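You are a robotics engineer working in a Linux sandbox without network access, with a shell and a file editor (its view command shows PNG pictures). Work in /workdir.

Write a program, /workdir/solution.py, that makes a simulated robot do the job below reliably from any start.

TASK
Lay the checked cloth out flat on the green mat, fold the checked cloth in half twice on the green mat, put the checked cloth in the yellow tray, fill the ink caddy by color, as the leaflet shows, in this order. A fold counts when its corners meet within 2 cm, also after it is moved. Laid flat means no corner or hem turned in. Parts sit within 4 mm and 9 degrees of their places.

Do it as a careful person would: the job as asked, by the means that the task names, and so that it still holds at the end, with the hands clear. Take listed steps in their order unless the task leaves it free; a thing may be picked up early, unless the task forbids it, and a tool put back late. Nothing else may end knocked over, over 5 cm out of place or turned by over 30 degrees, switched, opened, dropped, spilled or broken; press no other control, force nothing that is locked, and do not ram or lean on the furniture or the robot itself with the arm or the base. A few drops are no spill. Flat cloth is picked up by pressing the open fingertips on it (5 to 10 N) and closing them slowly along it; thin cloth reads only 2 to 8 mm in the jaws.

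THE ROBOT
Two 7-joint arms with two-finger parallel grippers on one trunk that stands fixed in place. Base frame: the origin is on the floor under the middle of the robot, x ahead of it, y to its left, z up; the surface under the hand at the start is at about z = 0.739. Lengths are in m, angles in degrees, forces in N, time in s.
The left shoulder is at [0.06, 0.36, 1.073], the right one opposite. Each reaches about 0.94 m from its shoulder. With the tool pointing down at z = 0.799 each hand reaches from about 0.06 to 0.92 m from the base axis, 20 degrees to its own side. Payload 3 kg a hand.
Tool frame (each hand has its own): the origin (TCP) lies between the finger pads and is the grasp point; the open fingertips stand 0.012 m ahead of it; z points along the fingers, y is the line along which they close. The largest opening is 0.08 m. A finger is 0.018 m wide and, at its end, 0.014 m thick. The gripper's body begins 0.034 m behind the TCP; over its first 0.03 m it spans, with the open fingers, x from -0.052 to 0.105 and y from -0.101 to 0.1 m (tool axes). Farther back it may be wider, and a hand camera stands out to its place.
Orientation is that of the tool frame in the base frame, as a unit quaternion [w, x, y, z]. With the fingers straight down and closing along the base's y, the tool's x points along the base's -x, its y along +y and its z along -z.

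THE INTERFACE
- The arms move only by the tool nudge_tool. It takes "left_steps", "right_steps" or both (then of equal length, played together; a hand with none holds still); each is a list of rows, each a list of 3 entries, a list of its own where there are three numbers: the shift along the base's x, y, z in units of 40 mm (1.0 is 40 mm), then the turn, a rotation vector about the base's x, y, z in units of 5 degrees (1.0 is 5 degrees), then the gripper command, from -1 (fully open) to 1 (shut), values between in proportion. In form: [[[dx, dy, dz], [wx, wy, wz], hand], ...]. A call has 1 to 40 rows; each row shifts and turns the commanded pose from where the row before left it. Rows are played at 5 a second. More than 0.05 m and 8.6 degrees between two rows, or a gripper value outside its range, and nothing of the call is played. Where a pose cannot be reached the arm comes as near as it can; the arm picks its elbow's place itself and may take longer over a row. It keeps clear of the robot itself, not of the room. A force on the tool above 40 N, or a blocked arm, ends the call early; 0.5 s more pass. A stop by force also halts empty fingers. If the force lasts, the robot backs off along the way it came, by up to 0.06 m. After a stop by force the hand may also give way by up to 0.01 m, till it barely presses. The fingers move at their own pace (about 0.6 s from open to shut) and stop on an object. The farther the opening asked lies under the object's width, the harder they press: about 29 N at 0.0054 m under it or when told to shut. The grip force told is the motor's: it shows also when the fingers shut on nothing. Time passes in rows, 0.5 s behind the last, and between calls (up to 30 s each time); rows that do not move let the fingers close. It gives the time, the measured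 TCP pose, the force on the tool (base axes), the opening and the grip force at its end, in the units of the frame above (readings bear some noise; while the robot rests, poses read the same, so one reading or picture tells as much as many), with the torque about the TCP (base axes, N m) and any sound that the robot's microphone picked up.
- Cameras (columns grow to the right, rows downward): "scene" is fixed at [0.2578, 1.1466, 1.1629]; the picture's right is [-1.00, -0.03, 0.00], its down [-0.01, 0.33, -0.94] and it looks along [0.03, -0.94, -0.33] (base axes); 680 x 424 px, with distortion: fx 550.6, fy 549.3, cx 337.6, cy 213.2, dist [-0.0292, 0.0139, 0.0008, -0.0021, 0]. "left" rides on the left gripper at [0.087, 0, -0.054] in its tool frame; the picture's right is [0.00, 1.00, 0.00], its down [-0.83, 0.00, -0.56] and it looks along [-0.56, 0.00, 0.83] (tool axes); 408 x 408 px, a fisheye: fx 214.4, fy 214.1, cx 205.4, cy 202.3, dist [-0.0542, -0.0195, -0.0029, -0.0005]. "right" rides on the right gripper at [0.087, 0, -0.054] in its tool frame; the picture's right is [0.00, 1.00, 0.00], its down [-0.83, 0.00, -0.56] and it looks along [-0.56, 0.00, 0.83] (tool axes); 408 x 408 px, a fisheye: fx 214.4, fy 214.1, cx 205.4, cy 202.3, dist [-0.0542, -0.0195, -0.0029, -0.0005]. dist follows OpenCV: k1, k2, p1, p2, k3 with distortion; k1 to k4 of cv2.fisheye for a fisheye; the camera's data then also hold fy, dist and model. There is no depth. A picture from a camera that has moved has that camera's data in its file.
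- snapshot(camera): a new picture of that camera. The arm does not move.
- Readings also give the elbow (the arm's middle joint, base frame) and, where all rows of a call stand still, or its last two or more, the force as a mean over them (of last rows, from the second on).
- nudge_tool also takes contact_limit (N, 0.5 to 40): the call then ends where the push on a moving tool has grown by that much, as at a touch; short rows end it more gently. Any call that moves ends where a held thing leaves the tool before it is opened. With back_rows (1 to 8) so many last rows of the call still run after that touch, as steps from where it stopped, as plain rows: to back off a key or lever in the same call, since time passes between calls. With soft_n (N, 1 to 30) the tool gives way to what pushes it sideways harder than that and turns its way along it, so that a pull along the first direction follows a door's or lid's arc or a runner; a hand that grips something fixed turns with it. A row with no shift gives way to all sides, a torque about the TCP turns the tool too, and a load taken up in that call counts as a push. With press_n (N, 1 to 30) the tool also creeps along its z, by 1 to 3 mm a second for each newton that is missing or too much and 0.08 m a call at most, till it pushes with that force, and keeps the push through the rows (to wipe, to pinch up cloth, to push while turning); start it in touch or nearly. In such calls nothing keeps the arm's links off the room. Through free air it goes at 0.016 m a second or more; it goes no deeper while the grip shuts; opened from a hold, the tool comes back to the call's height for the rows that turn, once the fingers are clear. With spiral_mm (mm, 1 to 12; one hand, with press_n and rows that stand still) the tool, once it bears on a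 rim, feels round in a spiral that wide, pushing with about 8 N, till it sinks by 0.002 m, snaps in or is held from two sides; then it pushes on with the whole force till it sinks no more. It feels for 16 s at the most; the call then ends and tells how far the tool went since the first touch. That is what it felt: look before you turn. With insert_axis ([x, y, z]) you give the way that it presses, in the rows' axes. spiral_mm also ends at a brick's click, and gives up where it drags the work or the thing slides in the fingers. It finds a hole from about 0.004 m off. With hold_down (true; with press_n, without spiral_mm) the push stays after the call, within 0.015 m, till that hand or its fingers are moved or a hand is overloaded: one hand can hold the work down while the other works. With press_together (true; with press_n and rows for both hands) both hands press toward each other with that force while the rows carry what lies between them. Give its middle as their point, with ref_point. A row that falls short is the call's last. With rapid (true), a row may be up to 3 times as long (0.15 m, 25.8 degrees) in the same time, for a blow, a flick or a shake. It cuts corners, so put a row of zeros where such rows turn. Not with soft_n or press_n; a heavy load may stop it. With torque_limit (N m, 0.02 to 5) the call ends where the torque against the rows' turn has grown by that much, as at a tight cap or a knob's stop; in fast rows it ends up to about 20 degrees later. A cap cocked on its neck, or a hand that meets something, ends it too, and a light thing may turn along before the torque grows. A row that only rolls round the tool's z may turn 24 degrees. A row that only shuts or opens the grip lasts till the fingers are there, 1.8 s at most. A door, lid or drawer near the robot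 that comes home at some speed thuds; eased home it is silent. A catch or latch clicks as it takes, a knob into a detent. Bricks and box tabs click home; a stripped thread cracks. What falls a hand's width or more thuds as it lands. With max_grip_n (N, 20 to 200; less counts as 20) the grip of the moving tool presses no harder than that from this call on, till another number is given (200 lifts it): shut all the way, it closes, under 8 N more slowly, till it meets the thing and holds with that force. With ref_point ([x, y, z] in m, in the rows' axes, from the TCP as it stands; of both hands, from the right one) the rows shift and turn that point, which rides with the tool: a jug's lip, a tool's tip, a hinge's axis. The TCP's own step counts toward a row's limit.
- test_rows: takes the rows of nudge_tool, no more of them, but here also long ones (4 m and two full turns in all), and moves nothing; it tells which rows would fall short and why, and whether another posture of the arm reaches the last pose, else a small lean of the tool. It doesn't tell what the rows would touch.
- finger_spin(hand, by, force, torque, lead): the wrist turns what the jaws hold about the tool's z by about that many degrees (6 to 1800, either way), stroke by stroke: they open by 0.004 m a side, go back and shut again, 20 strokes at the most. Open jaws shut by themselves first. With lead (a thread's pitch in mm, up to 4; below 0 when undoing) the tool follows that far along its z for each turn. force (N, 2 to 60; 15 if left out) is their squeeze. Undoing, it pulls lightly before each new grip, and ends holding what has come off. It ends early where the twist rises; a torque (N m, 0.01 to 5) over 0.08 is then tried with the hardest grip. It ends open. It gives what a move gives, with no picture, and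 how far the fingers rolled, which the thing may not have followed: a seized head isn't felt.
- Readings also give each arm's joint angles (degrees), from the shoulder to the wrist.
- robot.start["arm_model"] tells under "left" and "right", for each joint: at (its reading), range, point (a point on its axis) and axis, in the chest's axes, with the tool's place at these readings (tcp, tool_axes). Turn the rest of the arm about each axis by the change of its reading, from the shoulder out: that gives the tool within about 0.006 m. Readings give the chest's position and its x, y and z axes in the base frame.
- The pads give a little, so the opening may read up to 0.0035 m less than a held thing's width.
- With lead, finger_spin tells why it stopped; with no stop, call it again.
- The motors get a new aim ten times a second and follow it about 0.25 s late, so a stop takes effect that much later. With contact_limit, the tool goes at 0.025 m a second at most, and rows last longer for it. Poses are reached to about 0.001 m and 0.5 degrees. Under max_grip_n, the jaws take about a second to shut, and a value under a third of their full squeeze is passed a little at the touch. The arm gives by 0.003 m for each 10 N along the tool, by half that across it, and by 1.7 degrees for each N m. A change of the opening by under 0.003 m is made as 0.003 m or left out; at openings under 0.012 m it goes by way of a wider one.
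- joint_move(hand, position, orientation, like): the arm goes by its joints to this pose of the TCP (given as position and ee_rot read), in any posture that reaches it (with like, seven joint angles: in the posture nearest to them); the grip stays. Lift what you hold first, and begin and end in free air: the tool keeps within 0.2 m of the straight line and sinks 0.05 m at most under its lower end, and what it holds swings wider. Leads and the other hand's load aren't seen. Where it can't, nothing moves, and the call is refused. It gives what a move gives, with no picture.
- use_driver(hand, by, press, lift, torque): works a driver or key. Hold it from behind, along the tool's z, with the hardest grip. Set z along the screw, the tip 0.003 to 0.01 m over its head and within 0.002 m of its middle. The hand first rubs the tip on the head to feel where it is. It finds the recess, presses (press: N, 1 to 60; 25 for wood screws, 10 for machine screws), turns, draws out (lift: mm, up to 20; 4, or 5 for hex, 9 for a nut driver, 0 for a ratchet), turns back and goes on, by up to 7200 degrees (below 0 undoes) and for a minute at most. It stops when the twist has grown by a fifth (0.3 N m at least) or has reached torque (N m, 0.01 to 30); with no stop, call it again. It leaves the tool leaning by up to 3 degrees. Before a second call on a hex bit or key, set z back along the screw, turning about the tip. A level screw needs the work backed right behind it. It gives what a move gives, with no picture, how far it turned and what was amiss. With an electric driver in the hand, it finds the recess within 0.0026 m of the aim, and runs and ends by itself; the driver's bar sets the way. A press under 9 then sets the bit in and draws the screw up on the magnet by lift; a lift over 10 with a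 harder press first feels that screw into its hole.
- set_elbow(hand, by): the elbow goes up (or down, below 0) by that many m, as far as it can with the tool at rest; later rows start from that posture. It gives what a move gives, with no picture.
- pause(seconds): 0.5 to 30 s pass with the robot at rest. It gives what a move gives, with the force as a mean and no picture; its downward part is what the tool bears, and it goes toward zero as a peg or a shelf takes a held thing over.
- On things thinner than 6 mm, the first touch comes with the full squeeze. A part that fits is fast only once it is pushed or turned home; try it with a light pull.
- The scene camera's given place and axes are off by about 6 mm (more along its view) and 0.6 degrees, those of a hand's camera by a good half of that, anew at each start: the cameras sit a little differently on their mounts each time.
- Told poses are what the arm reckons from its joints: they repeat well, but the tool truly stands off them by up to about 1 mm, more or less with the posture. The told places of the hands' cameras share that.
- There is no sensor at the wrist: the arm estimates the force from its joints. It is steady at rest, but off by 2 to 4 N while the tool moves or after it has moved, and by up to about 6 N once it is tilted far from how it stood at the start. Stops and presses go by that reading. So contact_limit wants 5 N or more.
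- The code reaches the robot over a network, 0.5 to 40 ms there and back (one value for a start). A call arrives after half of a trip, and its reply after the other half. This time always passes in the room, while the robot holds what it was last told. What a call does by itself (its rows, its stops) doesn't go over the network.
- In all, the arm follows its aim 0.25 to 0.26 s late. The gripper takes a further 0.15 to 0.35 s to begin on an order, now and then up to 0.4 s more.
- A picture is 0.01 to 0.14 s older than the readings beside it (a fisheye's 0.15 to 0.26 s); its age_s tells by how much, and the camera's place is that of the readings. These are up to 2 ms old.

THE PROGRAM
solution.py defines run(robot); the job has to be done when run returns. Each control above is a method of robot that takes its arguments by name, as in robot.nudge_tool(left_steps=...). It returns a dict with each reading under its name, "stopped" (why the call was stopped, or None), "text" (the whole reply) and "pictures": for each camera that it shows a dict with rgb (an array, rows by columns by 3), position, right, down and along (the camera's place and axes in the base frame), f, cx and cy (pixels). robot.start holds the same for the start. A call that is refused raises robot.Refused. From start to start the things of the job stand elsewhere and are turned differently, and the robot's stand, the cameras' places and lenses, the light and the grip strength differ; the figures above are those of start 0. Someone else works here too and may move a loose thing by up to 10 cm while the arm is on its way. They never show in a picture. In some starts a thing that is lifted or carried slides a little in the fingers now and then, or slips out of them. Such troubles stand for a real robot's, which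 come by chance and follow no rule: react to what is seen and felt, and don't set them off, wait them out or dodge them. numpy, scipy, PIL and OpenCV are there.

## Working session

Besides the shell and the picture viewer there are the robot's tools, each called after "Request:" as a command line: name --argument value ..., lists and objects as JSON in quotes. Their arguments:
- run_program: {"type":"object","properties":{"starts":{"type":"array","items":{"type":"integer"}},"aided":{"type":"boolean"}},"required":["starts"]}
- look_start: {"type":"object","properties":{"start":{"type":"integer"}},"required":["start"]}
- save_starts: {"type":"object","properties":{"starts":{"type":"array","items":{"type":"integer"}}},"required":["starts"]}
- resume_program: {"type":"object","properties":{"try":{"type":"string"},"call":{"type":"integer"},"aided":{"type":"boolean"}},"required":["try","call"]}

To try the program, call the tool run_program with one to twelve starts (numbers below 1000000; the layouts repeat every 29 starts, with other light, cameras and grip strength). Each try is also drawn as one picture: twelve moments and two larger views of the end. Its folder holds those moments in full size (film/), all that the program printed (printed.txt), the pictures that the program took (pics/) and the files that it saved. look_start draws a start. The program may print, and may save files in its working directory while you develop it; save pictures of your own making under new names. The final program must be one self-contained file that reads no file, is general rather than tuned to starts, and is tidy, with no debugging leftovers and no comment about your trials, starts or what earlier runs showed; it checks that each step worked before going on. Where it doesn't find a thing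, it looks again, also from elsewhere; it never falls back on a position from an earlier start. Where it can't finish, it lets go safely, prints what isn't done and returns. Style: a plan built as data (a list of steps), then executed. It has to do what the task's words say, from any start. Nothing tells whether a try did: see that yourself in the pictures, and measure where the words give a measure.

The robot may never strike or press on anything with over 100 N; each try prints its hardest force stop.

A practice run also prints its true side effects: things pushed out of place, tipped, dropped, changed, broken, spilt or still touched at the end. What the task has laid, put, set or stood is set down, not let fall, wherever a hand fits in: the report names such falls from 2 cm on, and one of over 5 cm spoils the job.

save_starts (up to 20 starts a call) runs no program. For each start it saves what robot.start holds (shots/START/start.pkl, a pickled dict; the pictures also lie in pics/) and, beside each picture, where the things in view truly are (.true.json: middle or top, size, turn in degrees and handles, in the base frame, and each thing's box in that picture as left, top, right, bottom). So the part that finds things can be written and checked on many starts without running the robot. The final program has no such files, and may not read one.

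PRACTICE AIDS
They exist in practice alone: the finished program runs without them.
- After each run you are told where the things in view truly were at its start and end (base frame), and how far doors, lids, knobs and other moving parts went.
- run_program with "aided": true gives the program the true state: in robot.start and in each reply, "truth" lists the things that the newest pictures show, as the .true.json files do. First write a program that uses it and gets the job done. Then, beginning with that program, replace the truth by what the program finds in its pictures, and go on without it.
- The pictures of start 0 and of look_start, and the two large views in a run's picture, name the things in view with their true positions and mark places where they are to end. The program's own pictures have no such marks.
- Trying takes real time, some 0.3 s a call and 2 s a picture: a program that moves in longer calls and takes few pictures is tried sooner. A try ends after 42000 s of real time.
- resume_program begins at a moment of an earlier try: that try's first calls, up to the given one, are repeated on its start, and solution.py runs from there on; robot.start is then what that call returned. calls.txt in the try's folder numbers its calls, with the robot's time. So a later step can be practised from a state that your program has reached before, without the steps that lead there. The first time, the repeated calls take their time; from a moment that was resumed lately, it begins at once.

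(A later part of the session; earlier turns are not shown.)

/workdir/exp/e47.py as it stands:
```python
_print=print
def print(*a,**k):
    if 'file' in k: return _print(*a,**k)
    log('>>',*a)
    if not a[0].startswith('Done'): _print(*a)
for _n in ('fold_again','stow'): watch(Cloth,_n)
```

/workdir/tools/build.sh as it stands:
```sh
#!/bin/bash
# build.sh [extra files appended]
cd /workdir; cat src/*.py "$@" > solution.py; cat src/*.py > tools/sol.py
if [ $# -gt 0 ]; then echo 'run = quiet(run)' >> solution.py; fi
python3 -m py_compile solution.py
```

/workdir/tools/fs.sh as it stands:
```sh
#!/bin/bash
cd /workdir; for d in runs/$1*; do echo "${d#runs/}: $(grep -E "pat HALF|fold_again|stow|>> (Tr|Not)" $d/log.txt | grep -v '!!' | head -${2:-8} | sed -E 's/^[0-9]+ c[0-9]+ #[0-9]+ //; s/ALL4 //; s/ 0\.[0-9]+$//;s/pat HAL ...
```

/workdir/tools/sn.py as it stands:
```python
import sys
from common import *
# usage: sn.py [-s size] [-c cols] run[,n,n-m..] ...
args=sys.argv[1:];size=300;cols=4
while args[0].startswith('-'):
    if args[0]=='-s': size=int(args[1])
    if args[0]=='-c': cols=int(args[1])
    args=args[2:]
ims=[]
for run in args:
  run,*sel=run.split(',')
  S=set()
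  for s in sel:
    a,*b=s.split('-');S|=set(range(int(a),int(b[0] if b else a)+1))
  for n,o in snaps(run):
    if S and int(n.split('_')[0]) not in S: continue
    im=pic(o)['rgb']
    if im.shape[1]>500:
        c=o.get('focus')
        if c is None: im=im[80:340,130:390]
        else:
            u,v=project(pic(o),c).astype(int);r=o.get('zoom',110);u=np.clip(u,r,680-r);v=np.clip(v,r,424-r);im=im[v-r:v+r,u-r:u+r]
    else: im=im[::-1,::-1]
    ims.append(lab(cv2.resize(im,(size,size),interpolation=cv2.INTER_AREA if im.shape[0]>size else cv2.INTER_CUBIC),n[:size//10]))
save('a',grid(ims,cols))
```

```bash
cd /workdir/tools; grep -v "sight" ../runs/118_start4/log.txt | cut -c1-130; python3 sn.py -s 300 -c 5 118_start4,2,6,7,10,11,13,23,30,32,33,37,38,39,40
```

```text
251 c1 #1 begin [[-128,-124,7],[173,-119,1],[151,174,6],[-145,178,5]] 1.0
251 c2 #2 begin [301, 301, 293, 295] [408, 434] top 9 1.0
280 c17 #5 pinch 2.4 sides [263, 293, 291, 261] top 34 0.88
301 c24 #8 rib [[-130,-116,8],[162,-116,6],[148,173,5],[-132,161,12]] 0.94
flip 0.07708514462434368
323 c33 #9 pinch 2.2 sides [280, 278, 291, 281] top 24 0.92
330 c40 #12 rib [[-132,-114,13],[157,-118,6],[148,172,5],[-136,160,12]] 0.93
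330 c41 #13 ribbed [274, 288, 290, 284] [400, 404] top 16 0.93
367 c63 #20 pinch 1.9 1.9 sides [285, 250, 289, 249] top 34 0.83
379 c69 #21 let_go HALF [[-12,-7,-7],[-8,-1,-5]] top 29 0.48
397 c76 #22 pat HALF [[-13,-7,-7],[-5,-1,-5]] top 26 0.5
   hold left -90 0 0.09 -26
419 c88 #25 slide HALF [[6,11,-23],[-2,6,-5]] top 26 0.49
   follow [2,4] 1.7
441 c102 #27 take_overhang 3.6 HALF [[-12,22,-20],[-2,5,-5]] top 40 0.47
   tilt 30
454 c107 #29 fold_again ALL4 36 [[-27,7,5],[-32,13,0],[-2,17,19]] x680 top 51 0.26
   hold left -90 0 0.00 20
484 c122 #33 slide ALL4 36 [[17,11,17],[25,9,14],[7,-13,33]] x382 top 45 0.27
   follow [-2,1] -0.2
504 c136 #35 take_overhang 3.4 ALL4 49 [[7,12,-12],[-4,10,-29],[-8,-20,10]] x384 top 42 0.26
   tilt 30
504 c138 #37 stow 3.4 ALL4 49 [[7,12,-12],[-4,10,-29],[-8,-20,10]] x384 top 42 0.26
```

View /workdir/v/a.png

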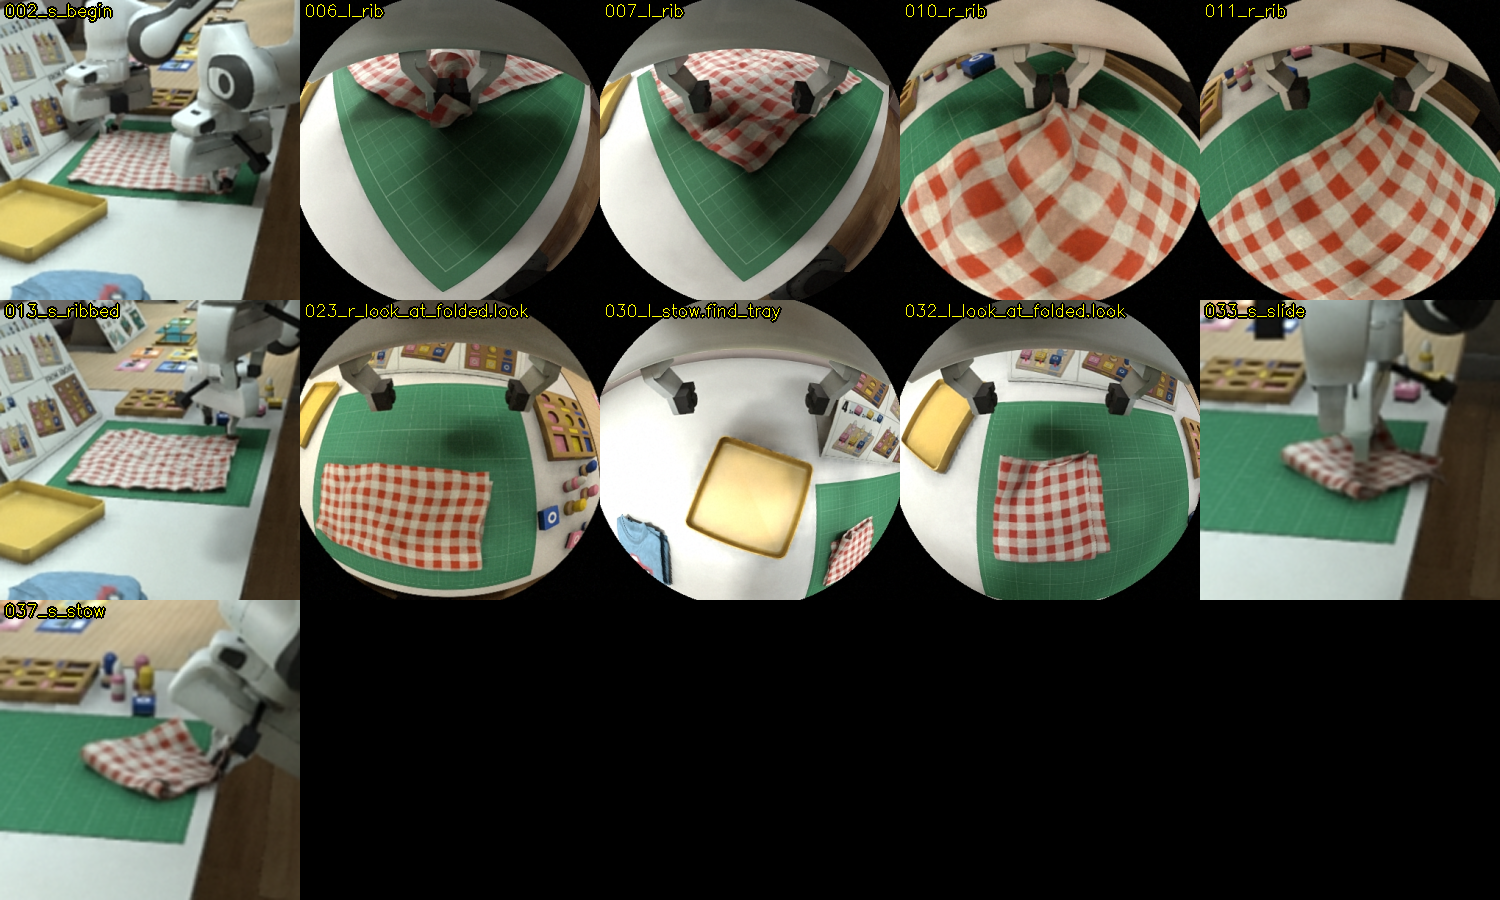

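```bash
cd /workdir; tools/build.sh exp/dev.py exp/devc.py exp/devp.py exp/e47.py
```

```text
(no output)
```

Request:
run_program --starts '[203,204,205,206,208,211,212,213,214,215,216,217]' --aided true

```text
start 203: the program ran to its end; ended at 623 s after 392 calls; force stops 0; side effects: none; picture: runs/119_start203/film.png
truly, at the start (base frame, m): checked cloth middle [0.328, 0.424, 0.734], its own corners [[0.221, 0.569, 0.667], [0.217, 0.268, 0.691], [0.48, 0.283, 0.742], [0.459, 0.585, 0.74]], 89% lying open; green mat top [0.433, 0.11, 0.741], turned -91.0 degrees; yellow tray top [0.581, 0.479, 0.743], turned -79.0 degrees; pink ink cube middle [0.265, -0.217, 0.75], turned -97.0 degrees; pink dauber middle [0.362, -0.264, 0.765], turned -29.0 degrees; pink ink refill middle [0.402, -0.15, 0.769], turned -87.0 degrees; yellow ink cube middle [0.3, -0.275, 0.75], turned 171.0 degrees; yellow dauber middle [0.316, -0.115, 0.765], turned -15.0 degrees; yellow ink refill middle [0.414, -0.245, 0.769], turned -78.0 degrees; blue ink cube middle [0.259, -0.155, 0.75], turned 32.0 degrees; blue dauber middle [0.318, -0.182, 0.765], turned -92.0 degrees; blue ink refill middle [0.356, -0.317, 0.769], turned -41.0 degrees; oak ink caddy middle [0.526, -0.216, 0.75], turned -91.0 degrees; yellow tray middle [0.581, 0.479, 0.753], turned -79.0 degrees; ink caddy leaflet middle [0.772, -0.036, 0.872], turned -104.0 degrees
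truly, at the end (base frame, m): checked cloth middle [0.579, 0.48, 0.752], its own corners [[0.528, 0.402, 0.744], [0.523, 0.411, 0.751], [0.522, 0.41, 0.749], [0.53, 0.401, 0.745]], 22% lying open; green mat top [0.433, 0.11, 0.741], turned -91.0 degrees; yellow tray top [0.581, 0.479, 0.743], turned -79.0 degrees; pink ink cube middle [0.476, -0.161, 0.763], turned -1.0 degrees; pink dauber middle [0.531, -0.161, 0.778], turned 16.0 degrees; pink ink refill middle [0.58, -0.162, 0.782], turned -44.0 degrees; yellow ink cube middle [0.474, -0.214, 0.763], turned 0.0 degrees; yellow dauber middle [0.53, -0.216, 0.778], turned -15.0 degrees; yellow ink refill middle [0.579, -0.218, 0.782], turned -94.0 degrees; blue ink cube middle [0.474, -0.268, 0.763], turned 179.0 degrees; blue dauber middle [0.529, -0.27, 0.778], turned -48.0 degrees; blue ink refill middle [0.578, -0.271, 0.782], turned -156.0 degrees; folded blue baby t-shirt middle [0.438, 0.704, 0.768]; oak ink caddy middle [0.525, -0.216, 0.75], turned -91.0 degrees; folded blue baby t-shirt middle [0.432, 0.698, 0.749]; yellow tray middle [0.581, 0.479, 0.753], turned -79.0 degrees
Trouble: the yellow cube is no longer where it was

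start 204: the program ran to its end; ended at 603 s after 374 calls; force stops 0; side effects: none; picture: runs/119_start204/film.png
truly, at the start (base frame, m): checked cloth middle [0.368, 0.484, 0.728], its own corners [[0.254, 0.632, 0.669], [0.271, 0.331, 0.674], [0.52, 0.344, 0.736], [0.497, 0.646, 0.734]], 88% lying open; green mat top [0.493, 0.154, 0.735], turned -87.0 degrees; yellow tray top [0.635, 0.49, 0.737], turned -98.0 degrees; pink ink cube middle [0.346, -0.169, 0.744], turned 147.0 degrees; pink dauber middle [0.404, -0.158, 0.759], turned 121.0 degrees; pink ink refill middle [0.468, -0.12, 0.763], turned -83.0 degrees; yellow ink cube middle [0.329, -0.251, 0.744], turned -7.0 degrees; yellow dauber middle [0.39, -0.102, 0.759], turned -155.0 degrees; yellow ink refill middle [0.459, -0.167, 0.763], turned -171.0 degrees; blue ink cube middle [0.456, -0.218, 0.744], turned 49.0 degrees; blue dauber middle [0.397, -0.261, 0.759], turned -72.0 degrees; blue ink refill middle [0.464, -0.279, 0.763], turned -136.0 degrees; yellow tray middle [0.635, 0.49, 0.747], turned -98.0 degrees; oak ink caddy middle [0.605, -0.166, 0.744], turned -87.0 degrees; ink caddy leaflet middle [0.83, 0.01, 0.866], turned -85.0 degrees; folded blue baby t-shirt middle [0.461, 0.748, 0.762]
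truly, at the end (base frame, m): checked cloth middle [0.638, 0.493, 0.746], its own corners [[0.557, 0.432, 0.738], [0.563, 0.436, 0.746], [0.56, 0.43, 0.744], [0.568, 0.432, 0.74]], 26% lying open; green mat top [0.493, 0.154, 0.735], turned -87.0 degrees; yellow tray top [0.635, 0.49, 0.737], turned -98.0 degrees; pink ink cube middle [0.555, -0.123, 0.757], turned -179.0 degrees; pink dauber middle [0.61, -0.121, 0.772], turned 148.0 degrees; pink ink refill middle [0.659, -0.12, 0.776], turned -145.0 degrees; yellow ink cube middle [0.555, -0.177, 0.757], turned -178.0 degrees; yellow dauber middle [0.611, -0.175, 0.772], turned -110.0 degrees; yellow ink refill middle [0.661, -0.174, 0.776], turned -112.0 degrees; blue ink cube middle [0.557, -0.23, 0.757], turned 91.0 degrees; blue dauber middle [0.612, -0.229, 0.772], turned -70.0 degrees; blue ink refill middle [0.662, -0.227, 0.776], turned 179.0 degrees; folded blue baby t-shirt middle [0.461, 0.748, 0.762]; folded blue baby t-shirt middle [0.456, 0.741, 0.743]; oak ink caddy middle [0.606, -0.176, 0.744], turned -89.0 degrees; yellow tray middle [0.635, 0.49, 0.747], turned -98.0 degrees

start 205: the program ran to its end; ended at 586 s after 375 calls; force stops 0; side effects: none; picture: runs/119_start205/film.png
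truly, at the start (base frame, m): checked cloth middle [0.51, 0.307, 0.736], its own corners [[0.386, 0.465, 0.695], [0.42, 0.168, 0.667], [0.654, 0.159, 0.744], [0.639, 0.458, 0.761]], 86% lying open; green mat top [0.653, 0.005, 0.743], turned -84.0 degrees; yellow tray top [0.749, 0.385, 0.745], turned -82.0 degrees; pink ink cube middle [0.603, -0.451, 0.751], turned 2.0 degrees; pink dauber middle [0.613, -0.398, 0.767], turned -86.0 degrees; pink ink refill middle [0.542, -0.25, 0.771], turned 33.0 degrees; yellow ink cube middle [0.527, -0.401, 0.751], turned -85.0 degrees; yellow dauber middle [0.556, -0.332, 0.767], turned 116.0 degrees; yellow ink refill middle [0.657, -0.344, 0.771], turned 4.0 degrees; blue ink cube middle [0.61, -0.257, 0.751], turned 98.0 degrees; blue dauber middle [0.659, -0.257, 0.767], turned -86.0 degrees; blue ink refill middle [0.683, -0.408, 0.771], turned -60.0 degrees; yellow tray middle [0.749, 0.385, 0.755], turned -82.0 degrees; oak ink caddy middle [0.786, -0.307, 0.752], turned -84.0 degrees; folded blue baby t-shirt middle [0.584, 0.595, 0.769]; folded blue baby t-shirt middle [0.579, 0.588, 0.75]
truly, at the end (base frame, m): checked cloth middle [0.752, 0.4, 0.751], its own corners [[0.689, 0.326, 0.746], [0.689, 0.32, 0.753], [0.691, 0.316, 0.752], [0.701, 0.327, 0.747]], 28% lying open; green mat top [0.653, 0.005, 0.743], turned -84.0 degrees; yellow tray top [0.749, 0.385, 0.745], turned -82.0 degrees; pink ink cube middle [0.729, -0.259, 0.764], turned 5.0 degrees; pink dauber middle [0.784, -0.253, 0.78], turned -86.0 degrees; pink ink refill middle [0.834, -0.247, 0.784], turned 93.0 degrees; yellow ink cube middle [0.734, -0.313, 0.764], turned -85.0 degrees; yellow dauber middle [0.79, -0.307, 0.78], turned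 161.0 degrees; yellow ink refill middle [0.84, -0.301, 0.784], turned 64.0 degrees; blue ink cube middle [0.741, -0.367, 0.764], turned 95.0 degrees; blue dauber middle [0.795, -0.362, 0.78], turned -87.0 degrees; blue ink refill middle [0.845, -0.356, 0.784], turned -60.0 degrees; folded blue baby t-shirt middle [0.584, 0.595, 0.769]; folded blue baby t-shirt middle [0.579, 0.588, 0.75]
Trouble: the blue dauber is no longer where it was

start 206: the program ran to its end; ended at 621 s after 381 calls; force stops 0; side effects: none; picture: runs/119_start206/film.png
truly, at the start (base frame, m): checked cloth middle [0.618, 0.273, 0.731], its own corners [[0.529, 0.449, 0.682], [0.5, 0.151, 0.663], [0.731, 0.099, 0.741], [0.784, 0.397, 0.738]], 86% lying open; green mat top [0.689, -0.094, 0.739], turned -97.0 degrees; yellow tray top [0.88, 0.222, 0.741], turned -109.0 degrees; pink ink cube middle [0.485, -0.4, 0.747], turned -158.0 degrees; pink dauber middle [0.611, -0.484, 0.763], turned 113.0 degrees; pink ink refill middle [0.617, -0.405, 0.767], turned 163.0 degrees; yellow ink cube middle [0.472, -0.463, 0.747], turned 125.0 degrees; yellow dauber middle [0.621, -0.361, 0.763], turned 176.0 degrees; yellow ink refill middle [0.545, -0.464, 0.767], turned 87.0 degrees; blue ink cube middle [0.533, -0.348, 0.747], turned -96.0 degrees; blue dauber middle [0.569, -0.409, 0.763], turned -173.0 degrees; blue ink refill middle [0.641, -0.309, 0.767], turned 3.0 degrees; oak ink caddy middle [0.749, -0.428, 0.748], turned -97.0 degrees
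truly, at the end (base frame, m): checked cloth middle [0.882, 0.227, 0.75], its own corners [[0.794, 0.18, 0.742], [0.8, 0.188, 0.748], [0.799, 0.185, 0.746], [0.802, 0.186, 0.744]], 22% lying open; green mat top [0.689, -0.094, 0.739], turned -97.0 degrees; yellow tray top [0.88, 0.222, 0.741], turned -109.0 degrees; pink ink cube middle [0.714, -0.358, 0.76], turned -103.0 degrees; pink dauber middle [0.768, -0.372, 0.776], turned 111.0 degrees; pink ink refill middle [0.816, -0.382, 0.78], turned 96.0 degrees; yellow ink cube middle [0.701, -0.411, 0.76], turned 167.0 degrees; yellow dauber middle [0.755, -0.423, 0.776], turned -138.0 degrees; yellow ink refill middle [0.805, -0.434, 0.78], turned 50.0 degrees; blue ink cube middle [0.69, -0.465, 0.76], turned -103.0 degrees; blue dauber middle [0.744, -0.475, 0.776], turned -171.0 degrees; blue ink refill middle [0.794, -0.487, 0.78], turned 56.0 degrees

start 208: the program ran to its end; ended at 1131 s after 686 calls; force stops 0; side effects: none; picture: runs/119_start208/film.png
truly, at the start (base frame, m): checked cloth middle [0.365, 0.325, 0.732], its own corners [[0.281, 0.491, 0.668], [0.256, 0.192, 0.665], [0.488, 0.16, 0.743], [0.519, 0.461, 0.741]], 83% lying open; green mat top [0.449, -0.013, 0.742], turned -96.0 degrees; yellow tray top [0.659, 0.288, 0.744], turned -105.0 degrees; pink ink cube middle [0.335, -0.282, 0.75], turned 35.0 degrees; pink dauber middle [0.379, -0.371, 0.766], turned 0.0 degrees; pink ink refill middle [0.405, -0.255, 0.77], turned 51.0 degrees; yellow ink cube middle [0.23, -0.397, 0.75], turned 109.0 degrees; yellow dauber middle [0.276, -0.313, 0.766], turned -92.0 degrees; yellow ink refill middle [0.304, -0.402, 0.77], turned 77.0 degrees; blue ink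 cube middle [0.276, -0.242, 0.75], turned -88.0 degrees; blue dauber middle [0.33, -0.348, 0.766], turned 88.0 degrees; blue ink refill middle [0.223, -0.264, 0.77], turned -114.0 degrees; ink caddy leaflet middle [0.771, -0.235, 0.873], turned -90.0 degrees; oak ink caddy middle [0.512, -0.346, 0.751], turned -96.0 degrees; yellow tray middle [0.659, 0.288, 0.754], turned -105.0 degrees
truly, at the end (base frame, m): checked cloth middle [0.67, 0.294, 0.749], its own corners [[0.589, 0.247, 0.745], [0.587, 0.251, 0.757], [0.589, 0.247, 0.756], [0.594, 0.24, 0.747]], 26% lying open; green mat top [0.449, -0.013, 0.742], turned -96.0 degrees; yellow tray top [0.659, 0.288, 0.744], turned -105.0 degrees; pink ink cube middle [0.467, -0.287, 0.763], turned 173.0 degrees; pink dauber middle [0.521, -0.294, 0.779], turned -121.0 degrees; pink ink refill middle [0.571, -0.298, 0.783], turned 50.0 degrees; yellow ink cube middle [0.46, -0.342, 0.763], turned 174.0 degrees; yellow dauber middle [0.516, -0.347, 0.779], turned -160.0 degrees; yellow ink refill middle [0.565, -0.352, 0.783], turned -81.0 degrees; blue ink cube middle [0.456, -0.396, 0.763], turned 173.0 degrees; blue dauber middle [0.511, -0.401, 0.779], turned -62.0 degrees; blue ink refill middle [0.56, -0.406, 0.783], turned -8.0 degrees; oak ink caddy middle [0.512, -0.346, 0.751], turned -96.0 degrees; folded blue baby t-shirt middle [0.505, 0.579, 0.769]; folded blue baby t-shirt middle [0.499, 0.573, 0.749]; yellow tray middle [0.659, 0.288, 0.754], turned -105.0 degrees
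Trouble: the yellow refill is not in the fingers
Trouble: the blue refill is not in the fingers
Trouble: the blue refill is not in the fingers
Trouble: the blue refill is not to be seen

start 211: the program ran to its end; ended at 603 s after 361 calls; force stops 0; side effects: none; picture: runs/119_start211/film.png
truly, at the start (base frame, m): checked cloth middle [0.363, 0.378, 0.737], its own corners [[0.259, 0.538, 0.681], [0.272, 0.236, 0.667], [0.502, 0.226, 0.747], [0.503, 0.529, 0.745]], 84% lying open; green mat top [0.494, 0.043, 0.746], turned -88.0 degrees; yellow tray top [0.642, 0.406, 0.748], turned -98.0 degrees; pink ink cube middle [0.347, -0.26, 0.755], turned -90.0 degrees; pink dauber middle [0.471, -0.352, 0.77], turned -20.0 degrees; pink ink refill middle [0.468, -0.221, 0.774], turned -158.0 degrees; yellow ink cube middle [0.337, -0.377, 0.755], turned -72.0 degrees; yellow dauber middle [0.403, -0.217, 0.77], turned -149.0 degrees; yellow ink refill middle [0.386, -0.36, 0.774], turned -98.0 degrees; blue ink cube middle [0.346, -0.193, 0.755], turned -11.0 degrees; blue dauber middle [0.47, -0.271, 0.77], turned -74.0 degrees; blue ink refill middle [0.56, -0.392, 0.774], turned -82.0 degrees; oak ink caddy middle [0.603, -0.278, 0.755], turned -88.0 degrees; ink caddy leaflet middle [0.85, -0.051, 0.877], turned -99.0 degrees; yellow tray middle [0.642, 0.406, 0.758], turned -98.0 degrees
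truly, at the end (base frame, m): checked cloth middle [0.645, 0.409, 0.757], its own corners [[0.567, 0.347, 0.749], [0.565, 0.352, 0.755], [0.568, 0.346, 0.754], [0.574, 0.351, 0.751]], 26% lying open; green mat top [0.494, 0.043, 0.746], turned -88.0 degrees; yellow tray top [0.642, 0.406, 0.748], turned -98.0 degrees; pink ink cube middle [0.555, -0.222, 0.768], turned 92.0 degrees; pink dauber middle [0.61, -0.221, 0.783], turned -24.0 degrees; pink ink refill middle [0.66, -0.222, 0.787], turned -117.0 degrees; yellow ink cube middle [0.555, -0.275, 0.768], turned 90.0 degrees; yellow dauber middle [0.61, -0.275, 0.783], turned -107.0 degrees; yellow ink refill middle [0.66, -0.276, 0.787], turned -100.0 degrees; blue ink cube middle [0.554, -0.328, 0.768], turned 90.0 degrees; blue dauber middle [0.609, -0.329, 0.783], turned -77.0 degrees; blue ink refill middle [0.658, -0.33, 0.787], turned -160.0 degrees; folded blue baby t-shirt middle [0.467, 0.636, 0.773]; folded blue baby t-shirt middle [0.462, 0.63, 0.754]; oak ink caddy middle [0.605, -0.275, 0.755], turned -90.0 degrees; yellow tray middle [0.642, 0.406, 0.758], turned -98.0 degrees

start 212: the program ran to its end; ended at 610 s after 400 calls; force stops 0; side effects: none; picture: runs/119_start212/film.png
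truly, at the start (base frame, m): checked cloth middle [0.47, 0.434, 0.748], its own corners [[0.359, 0.582, 0.684], [0.361, 0.284, 0.698], [0.622, 0.301, 0.751], [0.596, 0.592, 0.78]], 84% lying open; green mat top [0.583, 0.126, 0.75], turned -89.0 degrees; yellow tray top [0.675, 0.472, 0.752], turned -92.0 degrees; pink ink cube middle [0.425, -0.186, 0.758], turned -110.0 degrees; pink dauber middle [0.496, -0.255, 0.774], turned -93.0 degrees; pink ink refill middle [0.486, -0.195, 0.778], turned -4.0 degrees; yellow ink cube middle [0.438, -0.265, 0.758], turned 161.0 degrees; yellow dauber middle [0.559, -0.132, 0.774], turned -91.0 degrees; yellow ink refill middle [0.503, -0.094, 0.778], turned 106.0 degrees; blue ink cube middle [0.435, -0.12, 0.758], turned 167.0 degrees; blue dauber middle [0.567, -0.188, 0.774], turned 41.0 degrees; blue ink refill middle [0.551, -0.246, 0.778], turned -86.0 degrees; oak ink caddy middle [0.683, -0.198, 0.759], turned -89.0 degrees; ink caddy leaflet middle [0.921, 0.01, 0.88], turned -100.0 degrees; yellow tray middle [0.675, 0.472, 0.762], turned -92.0 degrees
truly, at the end (base frame, m): checked cloth middle [0.671, 0.479, 0.762], its own corners [[0.601, 0.409, 0.758], [0.603, 0.421, 0.764], [0.605, 0.415, 0.765], [0.607, 0.414, 0.76]], 22% lying open; green mat top [0.583, 0.126, 0.75], turned -89.0 degrees; yellow tray top [0.675, 0.472, 0.752], turned -92.0 degrees; pink ink cube middle [0.628, -0.155, 0.771], turned -178.0 degrees; pink dauber middle [0.685, -0.154, 0.787], turned -94.0 degrees; pink ink refill middle [0.735, -0.152, 0.791], turned 27.0 degrees; yellow ink cube middle [0.632, -0.209, 0.771], turned -178.0 degrees; yellow dauber middle [0.686, -0.208, 0.787], turned -45.0 degrees; yellow ink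 refill middle [0.736, -0.205, 0.791], turned 167.0 degrees; blue ink cube middle [0.633, -0.263, 0.771], turned -178.0 degrees; blue dauber middle [0.687, -0.26, 0.787], turned 73.0 degrees; blue ink refill middle [0.738, -0.259, 0.791], turned -115.0 degrees; folded blue baby t-shirt middle [0.573, 0.72, 0.776]; folded blue baby t-shirt middle [0.567, 0.714, 0.757]; yellow tray middle [0.675, 0.472, 0.762], turned -92.0 degrees; oak ink caddy middle [0.682, -0.208, 0.759], turned -88.0 degrees
Trouble: the pink dauber is no longer where it was

start 213: the program ran to its end; ended at 723 s after 443 calls; force stops 0; side effects: none; picture: runs/119_start213/film.png
truly, at the start (base frame, m): checked cloth middle [0.359, 0.494, 0.74], its own corners [[0.254, 0.656, 0.688], [0.271, 0.356, 0.664], [0.497, 0.34, 0.751], [0.5, 0.643, 0.749]], 84% lying open; green mat top [0.503, 0.151, 0.75], turned -86.0 degrees; yellow tray top [0.648, 0.495, 0.752], turned -95.0 degrees; pink ink cube middle [0.348, -0.173, 0.758], turned 76.0 degrees; pink dauber middle [0.486, -0.238, 0.774], turned -99.0 degrees; pink ink refill middle [0.493, -0.184, 0.778], turned -78.0 degrees; yellow ink cube middle [0.368, -0.25, 0.758], turned -133.0 degrees; yellow dauber middle [0.421, -0.089, 0.774], turned 131.0 degrees; yellow ink refill middle [0.409, -0.186, 0.778], turned -143.0 degrees; blue ink cube middle [0.36, -0.088, 0.758], turned -47.0 degrees; blue dauber middle [0.486, -0.133, 0.774], turned -53.0 degrees; blue ink refill middle [0.404, -0.142, 0.778], turned -93.0 degrees; oak ink caddy middle [0.623, -0.166, 0.759], turned -86.0 degrees; yellow tray middle [0.648, 0.495, 0.762], turned -95.0 degrees; folded blue baby t-shirt middle [0.456, 0.744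, 0.777]; ink caddy leaflet middle [0.842, 0.033, 0.881], turned -80.0 degrees
truly, at the end (base frame, m): checked cloth middle [0.649, 0.496, 0.761], its own corners [[0.575, 0.426, 0.753], [0.582, 0.44, 0.758], [0.58, 0.437, 0.757], [0.585, 0.429, 0.755]], 20% lying open; green mat top [0.503, 0.151, 0.75], turned -86.0 degrees; yellow tray top [0.648, 0.495, 0.752], turned -95.0 degrees; pink ink cube middle [0.561, -0.114, 0.771], turned 94.0 degrees; pink dauber middle [0.615, -0.11, 0.787], turned -147.0 degrees; pink ink refill middle [0.666, -0.108, 0.791], turned 146.0 degrees; yellow ink cube middle [0.563, -0.169, 0.771], turned 93.0 degrees; yellow dauber middle [0.619, -0.165, 0.787], turned 133.0 degrees; yellow ink refill middle [0.669, -0.161, 0.791], turned -144.0 degrees; blue ink cube middle [0.568, -0.221, 0.771], turned -87.0 degrees; blue dauber middle [0.621, -0.217, 0.787], turned 3.0 degrees; blue ink refill middle [0.672, -0.215, 0.791], turned -12.0 degrees; folded blue baby t-shirt middle [0.456, 0.744, 0.777]; folded blue baby t-shirt middle [0.451, 0.737, 0.757]; oak ink caddy middle [0.614, -0.165, 0.759], turned -86.0 degrees; yellow tray middle [0.648, 0.495, 0.762], turned -95.0 degrees
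Trouble: the pink dauber is no longer where it was

start 214: the program ran to its end; ended at 531 s after 336 calls; force stops 0; side effects: none; picture: runs/119_start214/film.png
truly, at the start (base frame, m): checked cloth middle [0.451, 0.392, 0.727], its own corners [[0.341, 0.535, 0.66], [0.342, 0.234, 0.686], [0.607, 0.255, 0.735], [0.579, 0.556, 0.733]], 90% lying open; green mat top [0.561, 0.062, 0.734], turned -90.0 degrees; yellow tray top [0.708, 0.434, 0.736], turned -95.0 degrees; pink ink cube middle [0.409, -0.253, 0.742], turned -110.0 degrees; pink dauber middle [0.539, -0.321, 0.758], turned -89.0 degrees; pink ink refill middle [0.546, -0.223, 0.762], turned -165.0 degrees; yellow ink cube middle [0.428, -0.386, 0.742], turned -45.0 degrees; yellow dauber middle [0.524, -0.156, 0.759], turned 158.0 degrees; yellow ink refill middle [0.519, -0.278, 0.762], turned -167.0 degrees; blue ink cube middle [0.468, -0.154, 0.744], turned -49.0 degrees; blue dauber middle [0.49, -0.22, 0.758], turned -7.0 degrees; blue ink refill middle [0.426, -0.324, 0.762], turned 34.0 degrees; yellow tray middle [0.708, 0.434, 0.746], turned -95.0 degrees; oak ink caddy middle [0.658, -0.263, 0.743], turned -90.0 degrees; ink caddy leaflet middle [0.903, 0.0, 0.865], turned -94.0 degrees; folded blue baby t-shirt middle [0.557, 0.657, 0.761]
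truly, at the end (base frame, m): checked cloth middle [0.708, 0.438, 0.745], its own corners [[0.635, 0.376, 0.737], [0.629, 0.381, 0.743], [0.633, 0.376, 0.743], [0.642, 0.378, 0.739]], 25% lying open; green mat top [0.561, 0.062, 0.734], turned -90.0 degrees; yellow tray top [0.708, 0.434, 0.736], turned -95.0 degrees; pink ink cube middle [0.609, -0.21, 0.755], turned -92.0 degrees; pink dauber middle [0.663, -0.212, 0.771], turned -83.0 degrees; pink ink refill middle [0.714, -0.214, 0.775], turned 161.0 degrees; yellow ink cube middle [0.607, -0.263, 0.755], turned -2.0 degrees; yellow dauber middle [0.661, -0.266, 0.771], turned 112.0 degrees; yellow ink refill middle [0.711, -0.268, 0.775], turned -139.0 degrees; blue ink cube middle [0.605, -0.318, 0.755], turned -92.0 degrees; blue dauber middle [0.659, -0.32, 0.771], turned -7.0 degrees; blue ink refill middle [0.709, -0.322, 0.775], turned -13.0 degrees; folded blue baby t-shirt middle [0.557, 0.657, 0.761]; folded blue baby t-shirt middle [0.551, 0.65, 0.741]; oak ink caddy middle [0.658, -0.265, 0.743], turned -92.0 degrees; yellow tray middle [0.708, 0.434, 0.746], turned -95.0 degrees

start 215: the program ran to its end; ended at 576 s after 377 calls; force stops 0; side effects: none; picture: runs/119_start215/film.png
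truly, at the start (base frame, m): checked cloth middle [0.441, 0.434, 0.738], its own corners [[0.344, 0.607, 0.689], [0.335, 0.307, 0.666], [0.561, 0.266, 0.747], [0.599, 0.566, 0.745]], 85% lying open; green mat top [0.54, 0.103, 0.746], turned -93.0 degrees; yellow tray top [0.745, 0.434, 0.748], turned -125.0 degrees; pink ink cube middle [0.365, -0.214, 0.755], turned -98.0 degrees; pink dauber middle [0.48, -0.213, 0.77], turned -18.0 degrees; pink ink refill middle [0.495, -0.146, 0.774], turned 96.0 degrees; yellow ink cube middle [0.341, -0.272, 0.755], turned -107.0 degrees; yellow dauber middle [0.435, -0.129, 0.77], turned -92.0 degrees; yellow ink refill middle [0.409, -0.271, 0.774], turned 94.0 degrees; blue ink cube middle [0.375, -0.139, 0.755], turned 29.0 degrees; blue dauber middle [0.415, -0.318, 0.77], turned 17.0 degrees; blue ink refill middle [0.471, -0.264, 0.774], turned -155.0 degrees; oak ink caddy middle [0.622, -0.226, 0.755], turned -93.0 degrees; ink caddy leaflet middle [0.878, 0.006, 0.877], turned -106.0 degrees; yellow tray middle [0.745, 0.434, 0.758], turned -125.0 degrees
truly, at the end (base frame, m): checked cloth middle [0.752, 0.436, 0.755], its own corners [[0.653, 0.424, 0.749], [0.658, 0.422, 0.758], [0.652, 0.417, 0.755], [0.66, 0.417, 0.751]], 28% lying open; green mat top [0.54, 0.103, 0.746], turned -93.0 degrees; yellow tray top [0.745, 0.434, 0.748], turned -125.0 degrees; pink ink cube middle [0.573, -0.169, 0.768], turned 178.0 degrees; pink dauber middle [0.627, -0.171, 0.783], turned -13.0 degrees; pink ink refill middle [0.677, -0.175, 0.787], turned 95.0 degrees; yellow ink cube middle [0.57, -0.223, 0.768], turned 88.0 degrees; yellow dauber middle [0.626, -0.225, 0.783], turned -137.0 degrees; yellow ink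 refill middle [0.675, -0.229, 0.787], turned 144.0 degrees; blue ink cube middle [0.569, -0.277, 0.768], turned -2.0 degrees; blue dauber middle [0.623, -0.28, 0.783], turned 17.0 degrees; blue ink refill middle [0.672, -0.281, 0.787], turned 160.0 degrees; folded blue baby t-shirt middle [0.564, 0.697, 0.773]; folded blue baby t-shirt middle [0.559, 0.691, 0.754]; oak ink caddy middle [0.622, -0.226, 0.755], turned -93.0 degrees
Trouble: the pink dauber is no longer where it was

start 216: the program ran to its end; ended at 553 s after 362 calls; force stops 0; side effects: none; picture: runs/119_start216/film.png
truly, at the start (base frame, m): checked cloth middle [0.529, 0.362, 0.742], its own corners [[0.438, 0.513, 0.67], [0.405, 0.214, 0.702], [0.671, 0.212, 0.748], [0.668, 0.512, 0.758]], 88% lying open; green mat top [0.602, 0.009, 0.749], turned -96.0 degrees; yellow tray top [0.83, 0.32, 0.751], turned -108.0 degrees; pink ink cube middle [0.415, -0.305, 0.758], turned -96.0 degrees; pink dauber middle [0.542, -0.331, 0.773], turned 84.0 degrees; pink ink refill middle [0.441, -0.215, 0.777], turned 162.0 degrees; yellow ink cube middle [0.399, -0.374, 0.758], turned -85.0 degrees; yellow dauber middle [0.48, -0.275, 0.773], turned -88.0 degrees; yellow ink refill middle [0.526, -0.389, 0.777], turned -98.0 degrees; blue ink cube middle [0.549, -0.235, 0.758], turned -131.0 degrees; blue dauber middle [0.465, -0.35, 0.773], turned 99.0 degrees; blue ink refill middle [0.542, -0.285, 0.777], turned -94.0 degrees; oak ink caddy middle [0.664, -0.325, 0.758], turned -96.0 degrees; yellow tray middle [0.83, 0.32, 0.761], turned -108.0 degrees
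truly, at the end (base frame, m): checked cloth middle [0.836, 0.322, 0.758], its own corners [[0.745, 0.269, 0.752], [0.747, 0.286, 0.764], [0.75, 0.277, 0.763], [0.756, 0.271, 0.758]], 27% lying open; green mat top [0.602, 0.009, 0.749], turned -96.0 degrees; yellow tray top [0.83, 0.32, 0.751], turned -108.0 degrees; pink ink cube middle [0.619, -0.266, 0.771], turned -96.0 degrees; pink dauber middle [0.673, -0.272, 0.786], turned 84.0 degrees; pink ink refill middle [0.723, -0.278, 0.79], turned -153.0 degrees; yellow ink cube middle [0.612, -0.319, 0.771], turned -97.0 degrees; yellow dauber middle [0.667, -0.327, 0.786], turned -43.0 degrees; yellow ink refill middle [0.717, -0.331, 0.79], turned -128.0 degrees; blue ink cube middle [0.607, -0.373, 0.771], turned -96.0 degrees; blue dauber middle [0.66, -0.379, 0.786], turned 98.0 degrees; blue ink refill middle [0.71, -0.385, 0.79], turned -34.0 degrees; oak ink caddy middle [0.663, -0.325, 0.758], turned -96.0 degrees; folded blue baby t-shirt middle [0.663, 0.6, 0.776]; folded blue baby t-shirt middle [0.657, 0.595, 0.757]

start 217: the program ran to its end; ended at 603 s after 381 calls; force stops 0; side effects: none; picture: runs/119_start217/film.png
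truly, at the start (base frame, m): checked cloth middle [0.408, 0.373, 0.73], its own corners [[0.293, 0.525, 0.675], [0.321, 0.226, 0.662], [0.559, 0.232, 0.739], [0.538, 0.534, 0.737]], 84% lying open; green mat top [0.558, 0.054, 0.738], turned -84.0 degrees; yellow tray top [0.666, 0.4, 0.74], turned -87.0 degrees; pink ink cube middle [0.438, -0.246, 0.747], turned -77.0 degrees; pink dauber middle [0.557, -0.199, 0.762], turned 98.0 degrees; pink ink refill middle [0.55, -0.361, 0.766], turned 157.0 degrees; yellow ink cube middle [0.432, -0.356, 0.747], turned -80.0 degrees; yellow dauber middle [0.572, -0.287, 0.762], turned -89.0 degrees; yellow ink refill middle [0.436, -0.401, 0.766], turned -91.0 degrees; blue ink cube middle [0.42, -0.179, 0.748], turned -148.0 degrees; blue dauber middle [0.51, -0.298, 0.762], turned 132.0 degrees; blue ink refill middle [0.488, -0.225, 0.766], turned -138.0 degrees; yellow tray middle [0.666, 0.4, 0.75], turned -87.0 degrees; oak ink caddy middle [0.69, -0.258, 0.747], turned -84.0 degrees; folded blue baby t-shirt middle [0.489, 0.644, 0.765]; folded blue baby t-shirt middle [0.484, 0.638, 0.746]
truly, at the end (base frame, m): checked cloth middle [0.666, 0.405, 0.747], its own corners [[0.6, 0.333, 0.741], [0.595, 0.335, 0.747], [0.601, 0.33, 0.747], [0.609, 0.335, 0.743]], 27% lying open; green mat top [0.558, 0.054, 0.738], turned -84.0 degrees; yellow tray top [0.666, 0.4, 0.74], turned -87.0 degrees; pink ink cube middle [0.632, -0.211, 0.76], turned -87.0 degrees; pink dauber middle [0.686, -0.208, 0.775], turned 94.0 degrees; pink ink refill middle [0.736, -0.204, 0.779], turned 138.0 degrees; yellow ink cube middle [0.634, -0.264, 0.76], turned -86.0 degrees; yellow dauber middle [0.689, -0.262, 0.775], turned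 -50.0 degrees; yellow ink refill middle [0.739, -0.26, 0.779], turned -153.0 degrees; blue ink cube middle [0.638, -0.319, 0.76], turned -87.0 degrees; blue dauber middle [0.692, -0.316, 0.775], turned 130.0 degrees; blue ink refill middle [0.742, -0.313, 0.779], turned -141.0 degrees; folded blue baby t-shirt middle [0.489, 0.644, 0.765]; folded blue baby t-shirt middle [0.484, 0.638, 0.746]; yellow tray middle [0.666, 0.4, 0.75], turned -87.0 degrees; oak ink caddy middle [0.685, -0.262, 0.747], turned -87.0 degrees
Trouble: the yellow refill is not in the fingers
```

```bash
cd /workdir; tools/fs.sh 119 3; grep -c spiral runs/119*/moves.txt | tr '\n' ' '; grep "!!" runs/119*/log.txt | cut -c6-150 | head -30
```

```text
119_start203: H (8,4,-2 -6,-7,-2) top 7|Q 19 (2,-1,-1 12,-1,-4 16,-9,-6) top 18|T 14 (-1,-1,-2 5,-11,-6 3,-10,-7) top 28
119_start204: H (9,1,-2 -5,-2,-1) top 17|Q 11 (4,-3,-2 -2,1,-6 -1,-8,-8) top 25|T 11 (-2,-6,-2 6,-3,-6 -5,-5,-8) top 27
119_start205: H (10,-1,-2 -1,0,-1) top 17|Q 16 (4,1,-2 -9,8,-6 -9,-3,-7) top 35|T 16 (1,-4,-1 13,5,-6 1,6,-7) top 28
119_start206: H (5,7,-2 -5,-4,-1) top 6|Q 11 (2,-1,-3 0,-1,-4 7,-6,-6) top 20|T 12 (0,-3,-2 3,-1,-4 -3,-10,-6) top 28
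119_start208: H (9,2,-2 0,-1,-2) top 13|Q 10 (3,1,-1 5,6,-5 6,-4,-7) top 27|T 16 (3,-3,-1 10,-9,-10 3,-3,-12) top 26
119_start211: H (7,5,-2 2,1,-1) top 12|Q 9 (4,5,-1 -3,7,-5 2,0,-7) top 24|T 10 (4,-6,-1 9,0,-4 3,-5,-6) top 28
119_start212: H (8,5,-1 -5,-2,0) top 10|Q 12 (4,2,-2 1,-1,-5 6,-8,-6) top 20|T 14 (2,-6,1 4,-7,-4 -2,-12,-6) top 36
119_start213: H (9,4,-2 -5,-5,-1) top 7|Q 17 (1,-1,-3 10,1,-4 15,-7,-6) top 17|T 16 (-2,-3,-1 4,-11,-3 -6,-15,-5) top 34
119_start214: H (8,2,-2 -3,-4,-1) top 13|Q 11 (4,4,-1 0,10,-4 2,2,-6) top 23|T 14 (4,-5,0 13,-2,-4 6,-4,-6) top 29
119_start215: H (9,-1,-2 -6,-1,-1) top 17|Q 11 (6,-3,-2 -1,2,-6 -1,-7,-8) top 26|T 10 (-2,-8,-3 5,-3,-7 -5,-1,-9) top 25
119_start216: H (10,3,-3 1,2,-1) top 12|Q 14 (7,5,0 8,11,-4 11,1,-7) top 30|T 21 (6,-8,-1 13,-11,-6 3,-17,-12) top 30
119_start217: H (9,1,-2 -1,-3,-1) top 12|Q 11 (4,5,-1 -5,9,-5 -4,-1,-7) top 23|T 15 (6,-5,0 14,-1,-4 5,-2,-6) top 25
runs/119_start203/moves.txt:1 runs/119_start204/moves.txt:2 runs/119_start205/moves.txt:0 runs/119_start206/moves.txt:4 runs/119_start208/moves.txt:2 runs/119_start211/moves.txt:2 runs/119_start212/moves.txt:3 runs/119_start213/moves.txt:5 runs/119_start214/moves.txt:2 runs/119_start215/moves.txt:1 runs/119_start216/moves.txt:1 runs/119_start217/moves.txt:3 119_start203/log.txt:   !! 598.4 fill.move.insert the right tool went since the first touch: [0.0005, 0.0012, -0.0089] | stopped in row 3 (right 
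119_start204/log.txt:   !! 469.1 fill.move.insert the right tool went since the first touch: [0.0022, -0.0044, 0.0]
119_start204/log.txt:   !! 507.5 fill.move.insert the right tool went since the first touch: [0.0015, -0.0047, -0.0006]
119_start206/log.txt:   !! 452.5 fill.move.insert the right tool went since the first touch: [0.0064, 0.0029, -0.0001]
119_start206/log.txt:   !! 492.5 fill.move.insert the right tool went since the first touch: [-0.0022, -0.0001, -0.0089] | stopped in row 3 (righ
119_start206/log.txt:   !! 549.0 fill.move.insert the right tool went since the first touch: [0.0026, -0.0039, -0.0001]
119_start206/log.txt:   !! 595.4 fill.move.insert the right tool went since the first touch: [-0.0018, -0.0005, -0.0089] | stopped in row 3 (righ
119_start208/log.txt:   !! 452.6 travel.move.glide stopped in row 6 (right hand): the held thing left the tool; the commanded pose is now the mea
119_start208/log.txt:   !! 679.2 travel.move.glide stopped in row 6 (right hand): the held thing left the tool; the commanded pose is now the mea
119_start208/log.txt:   !! 943.9 fill.move.insert the right tool went since the first touch: [0.0023, -0.0004, -0.0088] | stopped in row 3 (right
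119_start208/log.txt:   !! 1034.6 fill.move.insert the right tool went since the first touch: [0.0, 0.0002, -0.0088] | stopped in row 3 (right ha
119_start211/log.txt:   !! 557.2 fill.move.insert the right tool went since the first touch: [0.0054, 0.0043, -0.0001]
119_start211/log.txt:   !! 583.1 fill.move.insert the right tool went since the first touch: [0.0007, -0.0006, -0.0081] | stopped in row 3 (right
119_start212/log.txt:   !! 447.3 fill.move.insert the right tool went since the first touch: [0.0007, 0.0019, -0.0089] | stopped in row 3 (right 
119_start212/log.txt:   !! 490.6 fill.move.insert the right tool went since the first touch: [-0.0018, -0.003, -0.0089] | stopped in row 3 (right
119_start212/log.txt:   !! 528.9 fill.move.insert the right tool went since the first touch: [-0.0004, -0.0066, -0.0002]
119_start213/log.txt:   !! 515.8 fill.move.insert the right tool went since the first touch: [-0.0026, 0.0006, -0.0094] | stopped in row 3 (right
119_start213/log.txt:   !! 551.5 fill.move.insert the right tool went since the first touch: [-0.005, 0.0068, -0.0027]
119_start213/log.txt:   !! 602.4 fill.move.insert the right tool went since the first touch: [-0.0002, 0.001, -0.0089] | stopped in row 3 (right 
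119_start213/log.txt:   !! 638.8 fill.move.insert the right tool went since the first touch: [-0.0056, -0.0011, -0.003]
119_start213/log.txt:   !! 683.6 fill.move.insert the right tool went since the first touch: [0.0011, 0.0009, -0.0084] | stopped in row 3 (right 
119_start214/log.txt:   !! 413.1 fill.move.insert the right tool went since the first touch: [0.0024, -0.0029, -0.0013]
119_start214/log.txt:   !! 456.8 fill.move.insert the right tool went since the first touch: [0.0004, -0.0022, -0.0087] | stopped in row 3 (right
119_start215/log.txt:   !! 442.8 fill.move.insert the right tool went since the first touch: [0.001, 0.0003, -0.0083] | stopped in row 3 (right h
119_start216/log.txt:   !! 457.1 fill.move.insert the right tool went since the first touch: [-0.0022, 0.0011, -0.0089] | stopped in row 3 (right
119_start217/log.txt:   !! 387.3 travel.move.glide stopped in row 14 (right hand): the held thing left the tool; the commanded pose is now the me
119_start217/log.txt:   !! 502.9 fill.move.insert the right tool went since the first touch: [-0.0022, -0.0046, -0.0083] | stopped in row 3 (righ
119_start217/log.txt:   !! 540.3 fill.move.insert the right tool went since the first touch: [-0.0053, 0.0049, -0.0023]
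119_start217/log.txt:   !! 568.0 fill.move.insert the right tool went since the first touch: [0.0011, -0.0027, -0.0067] | stopped in row 3 (right
```

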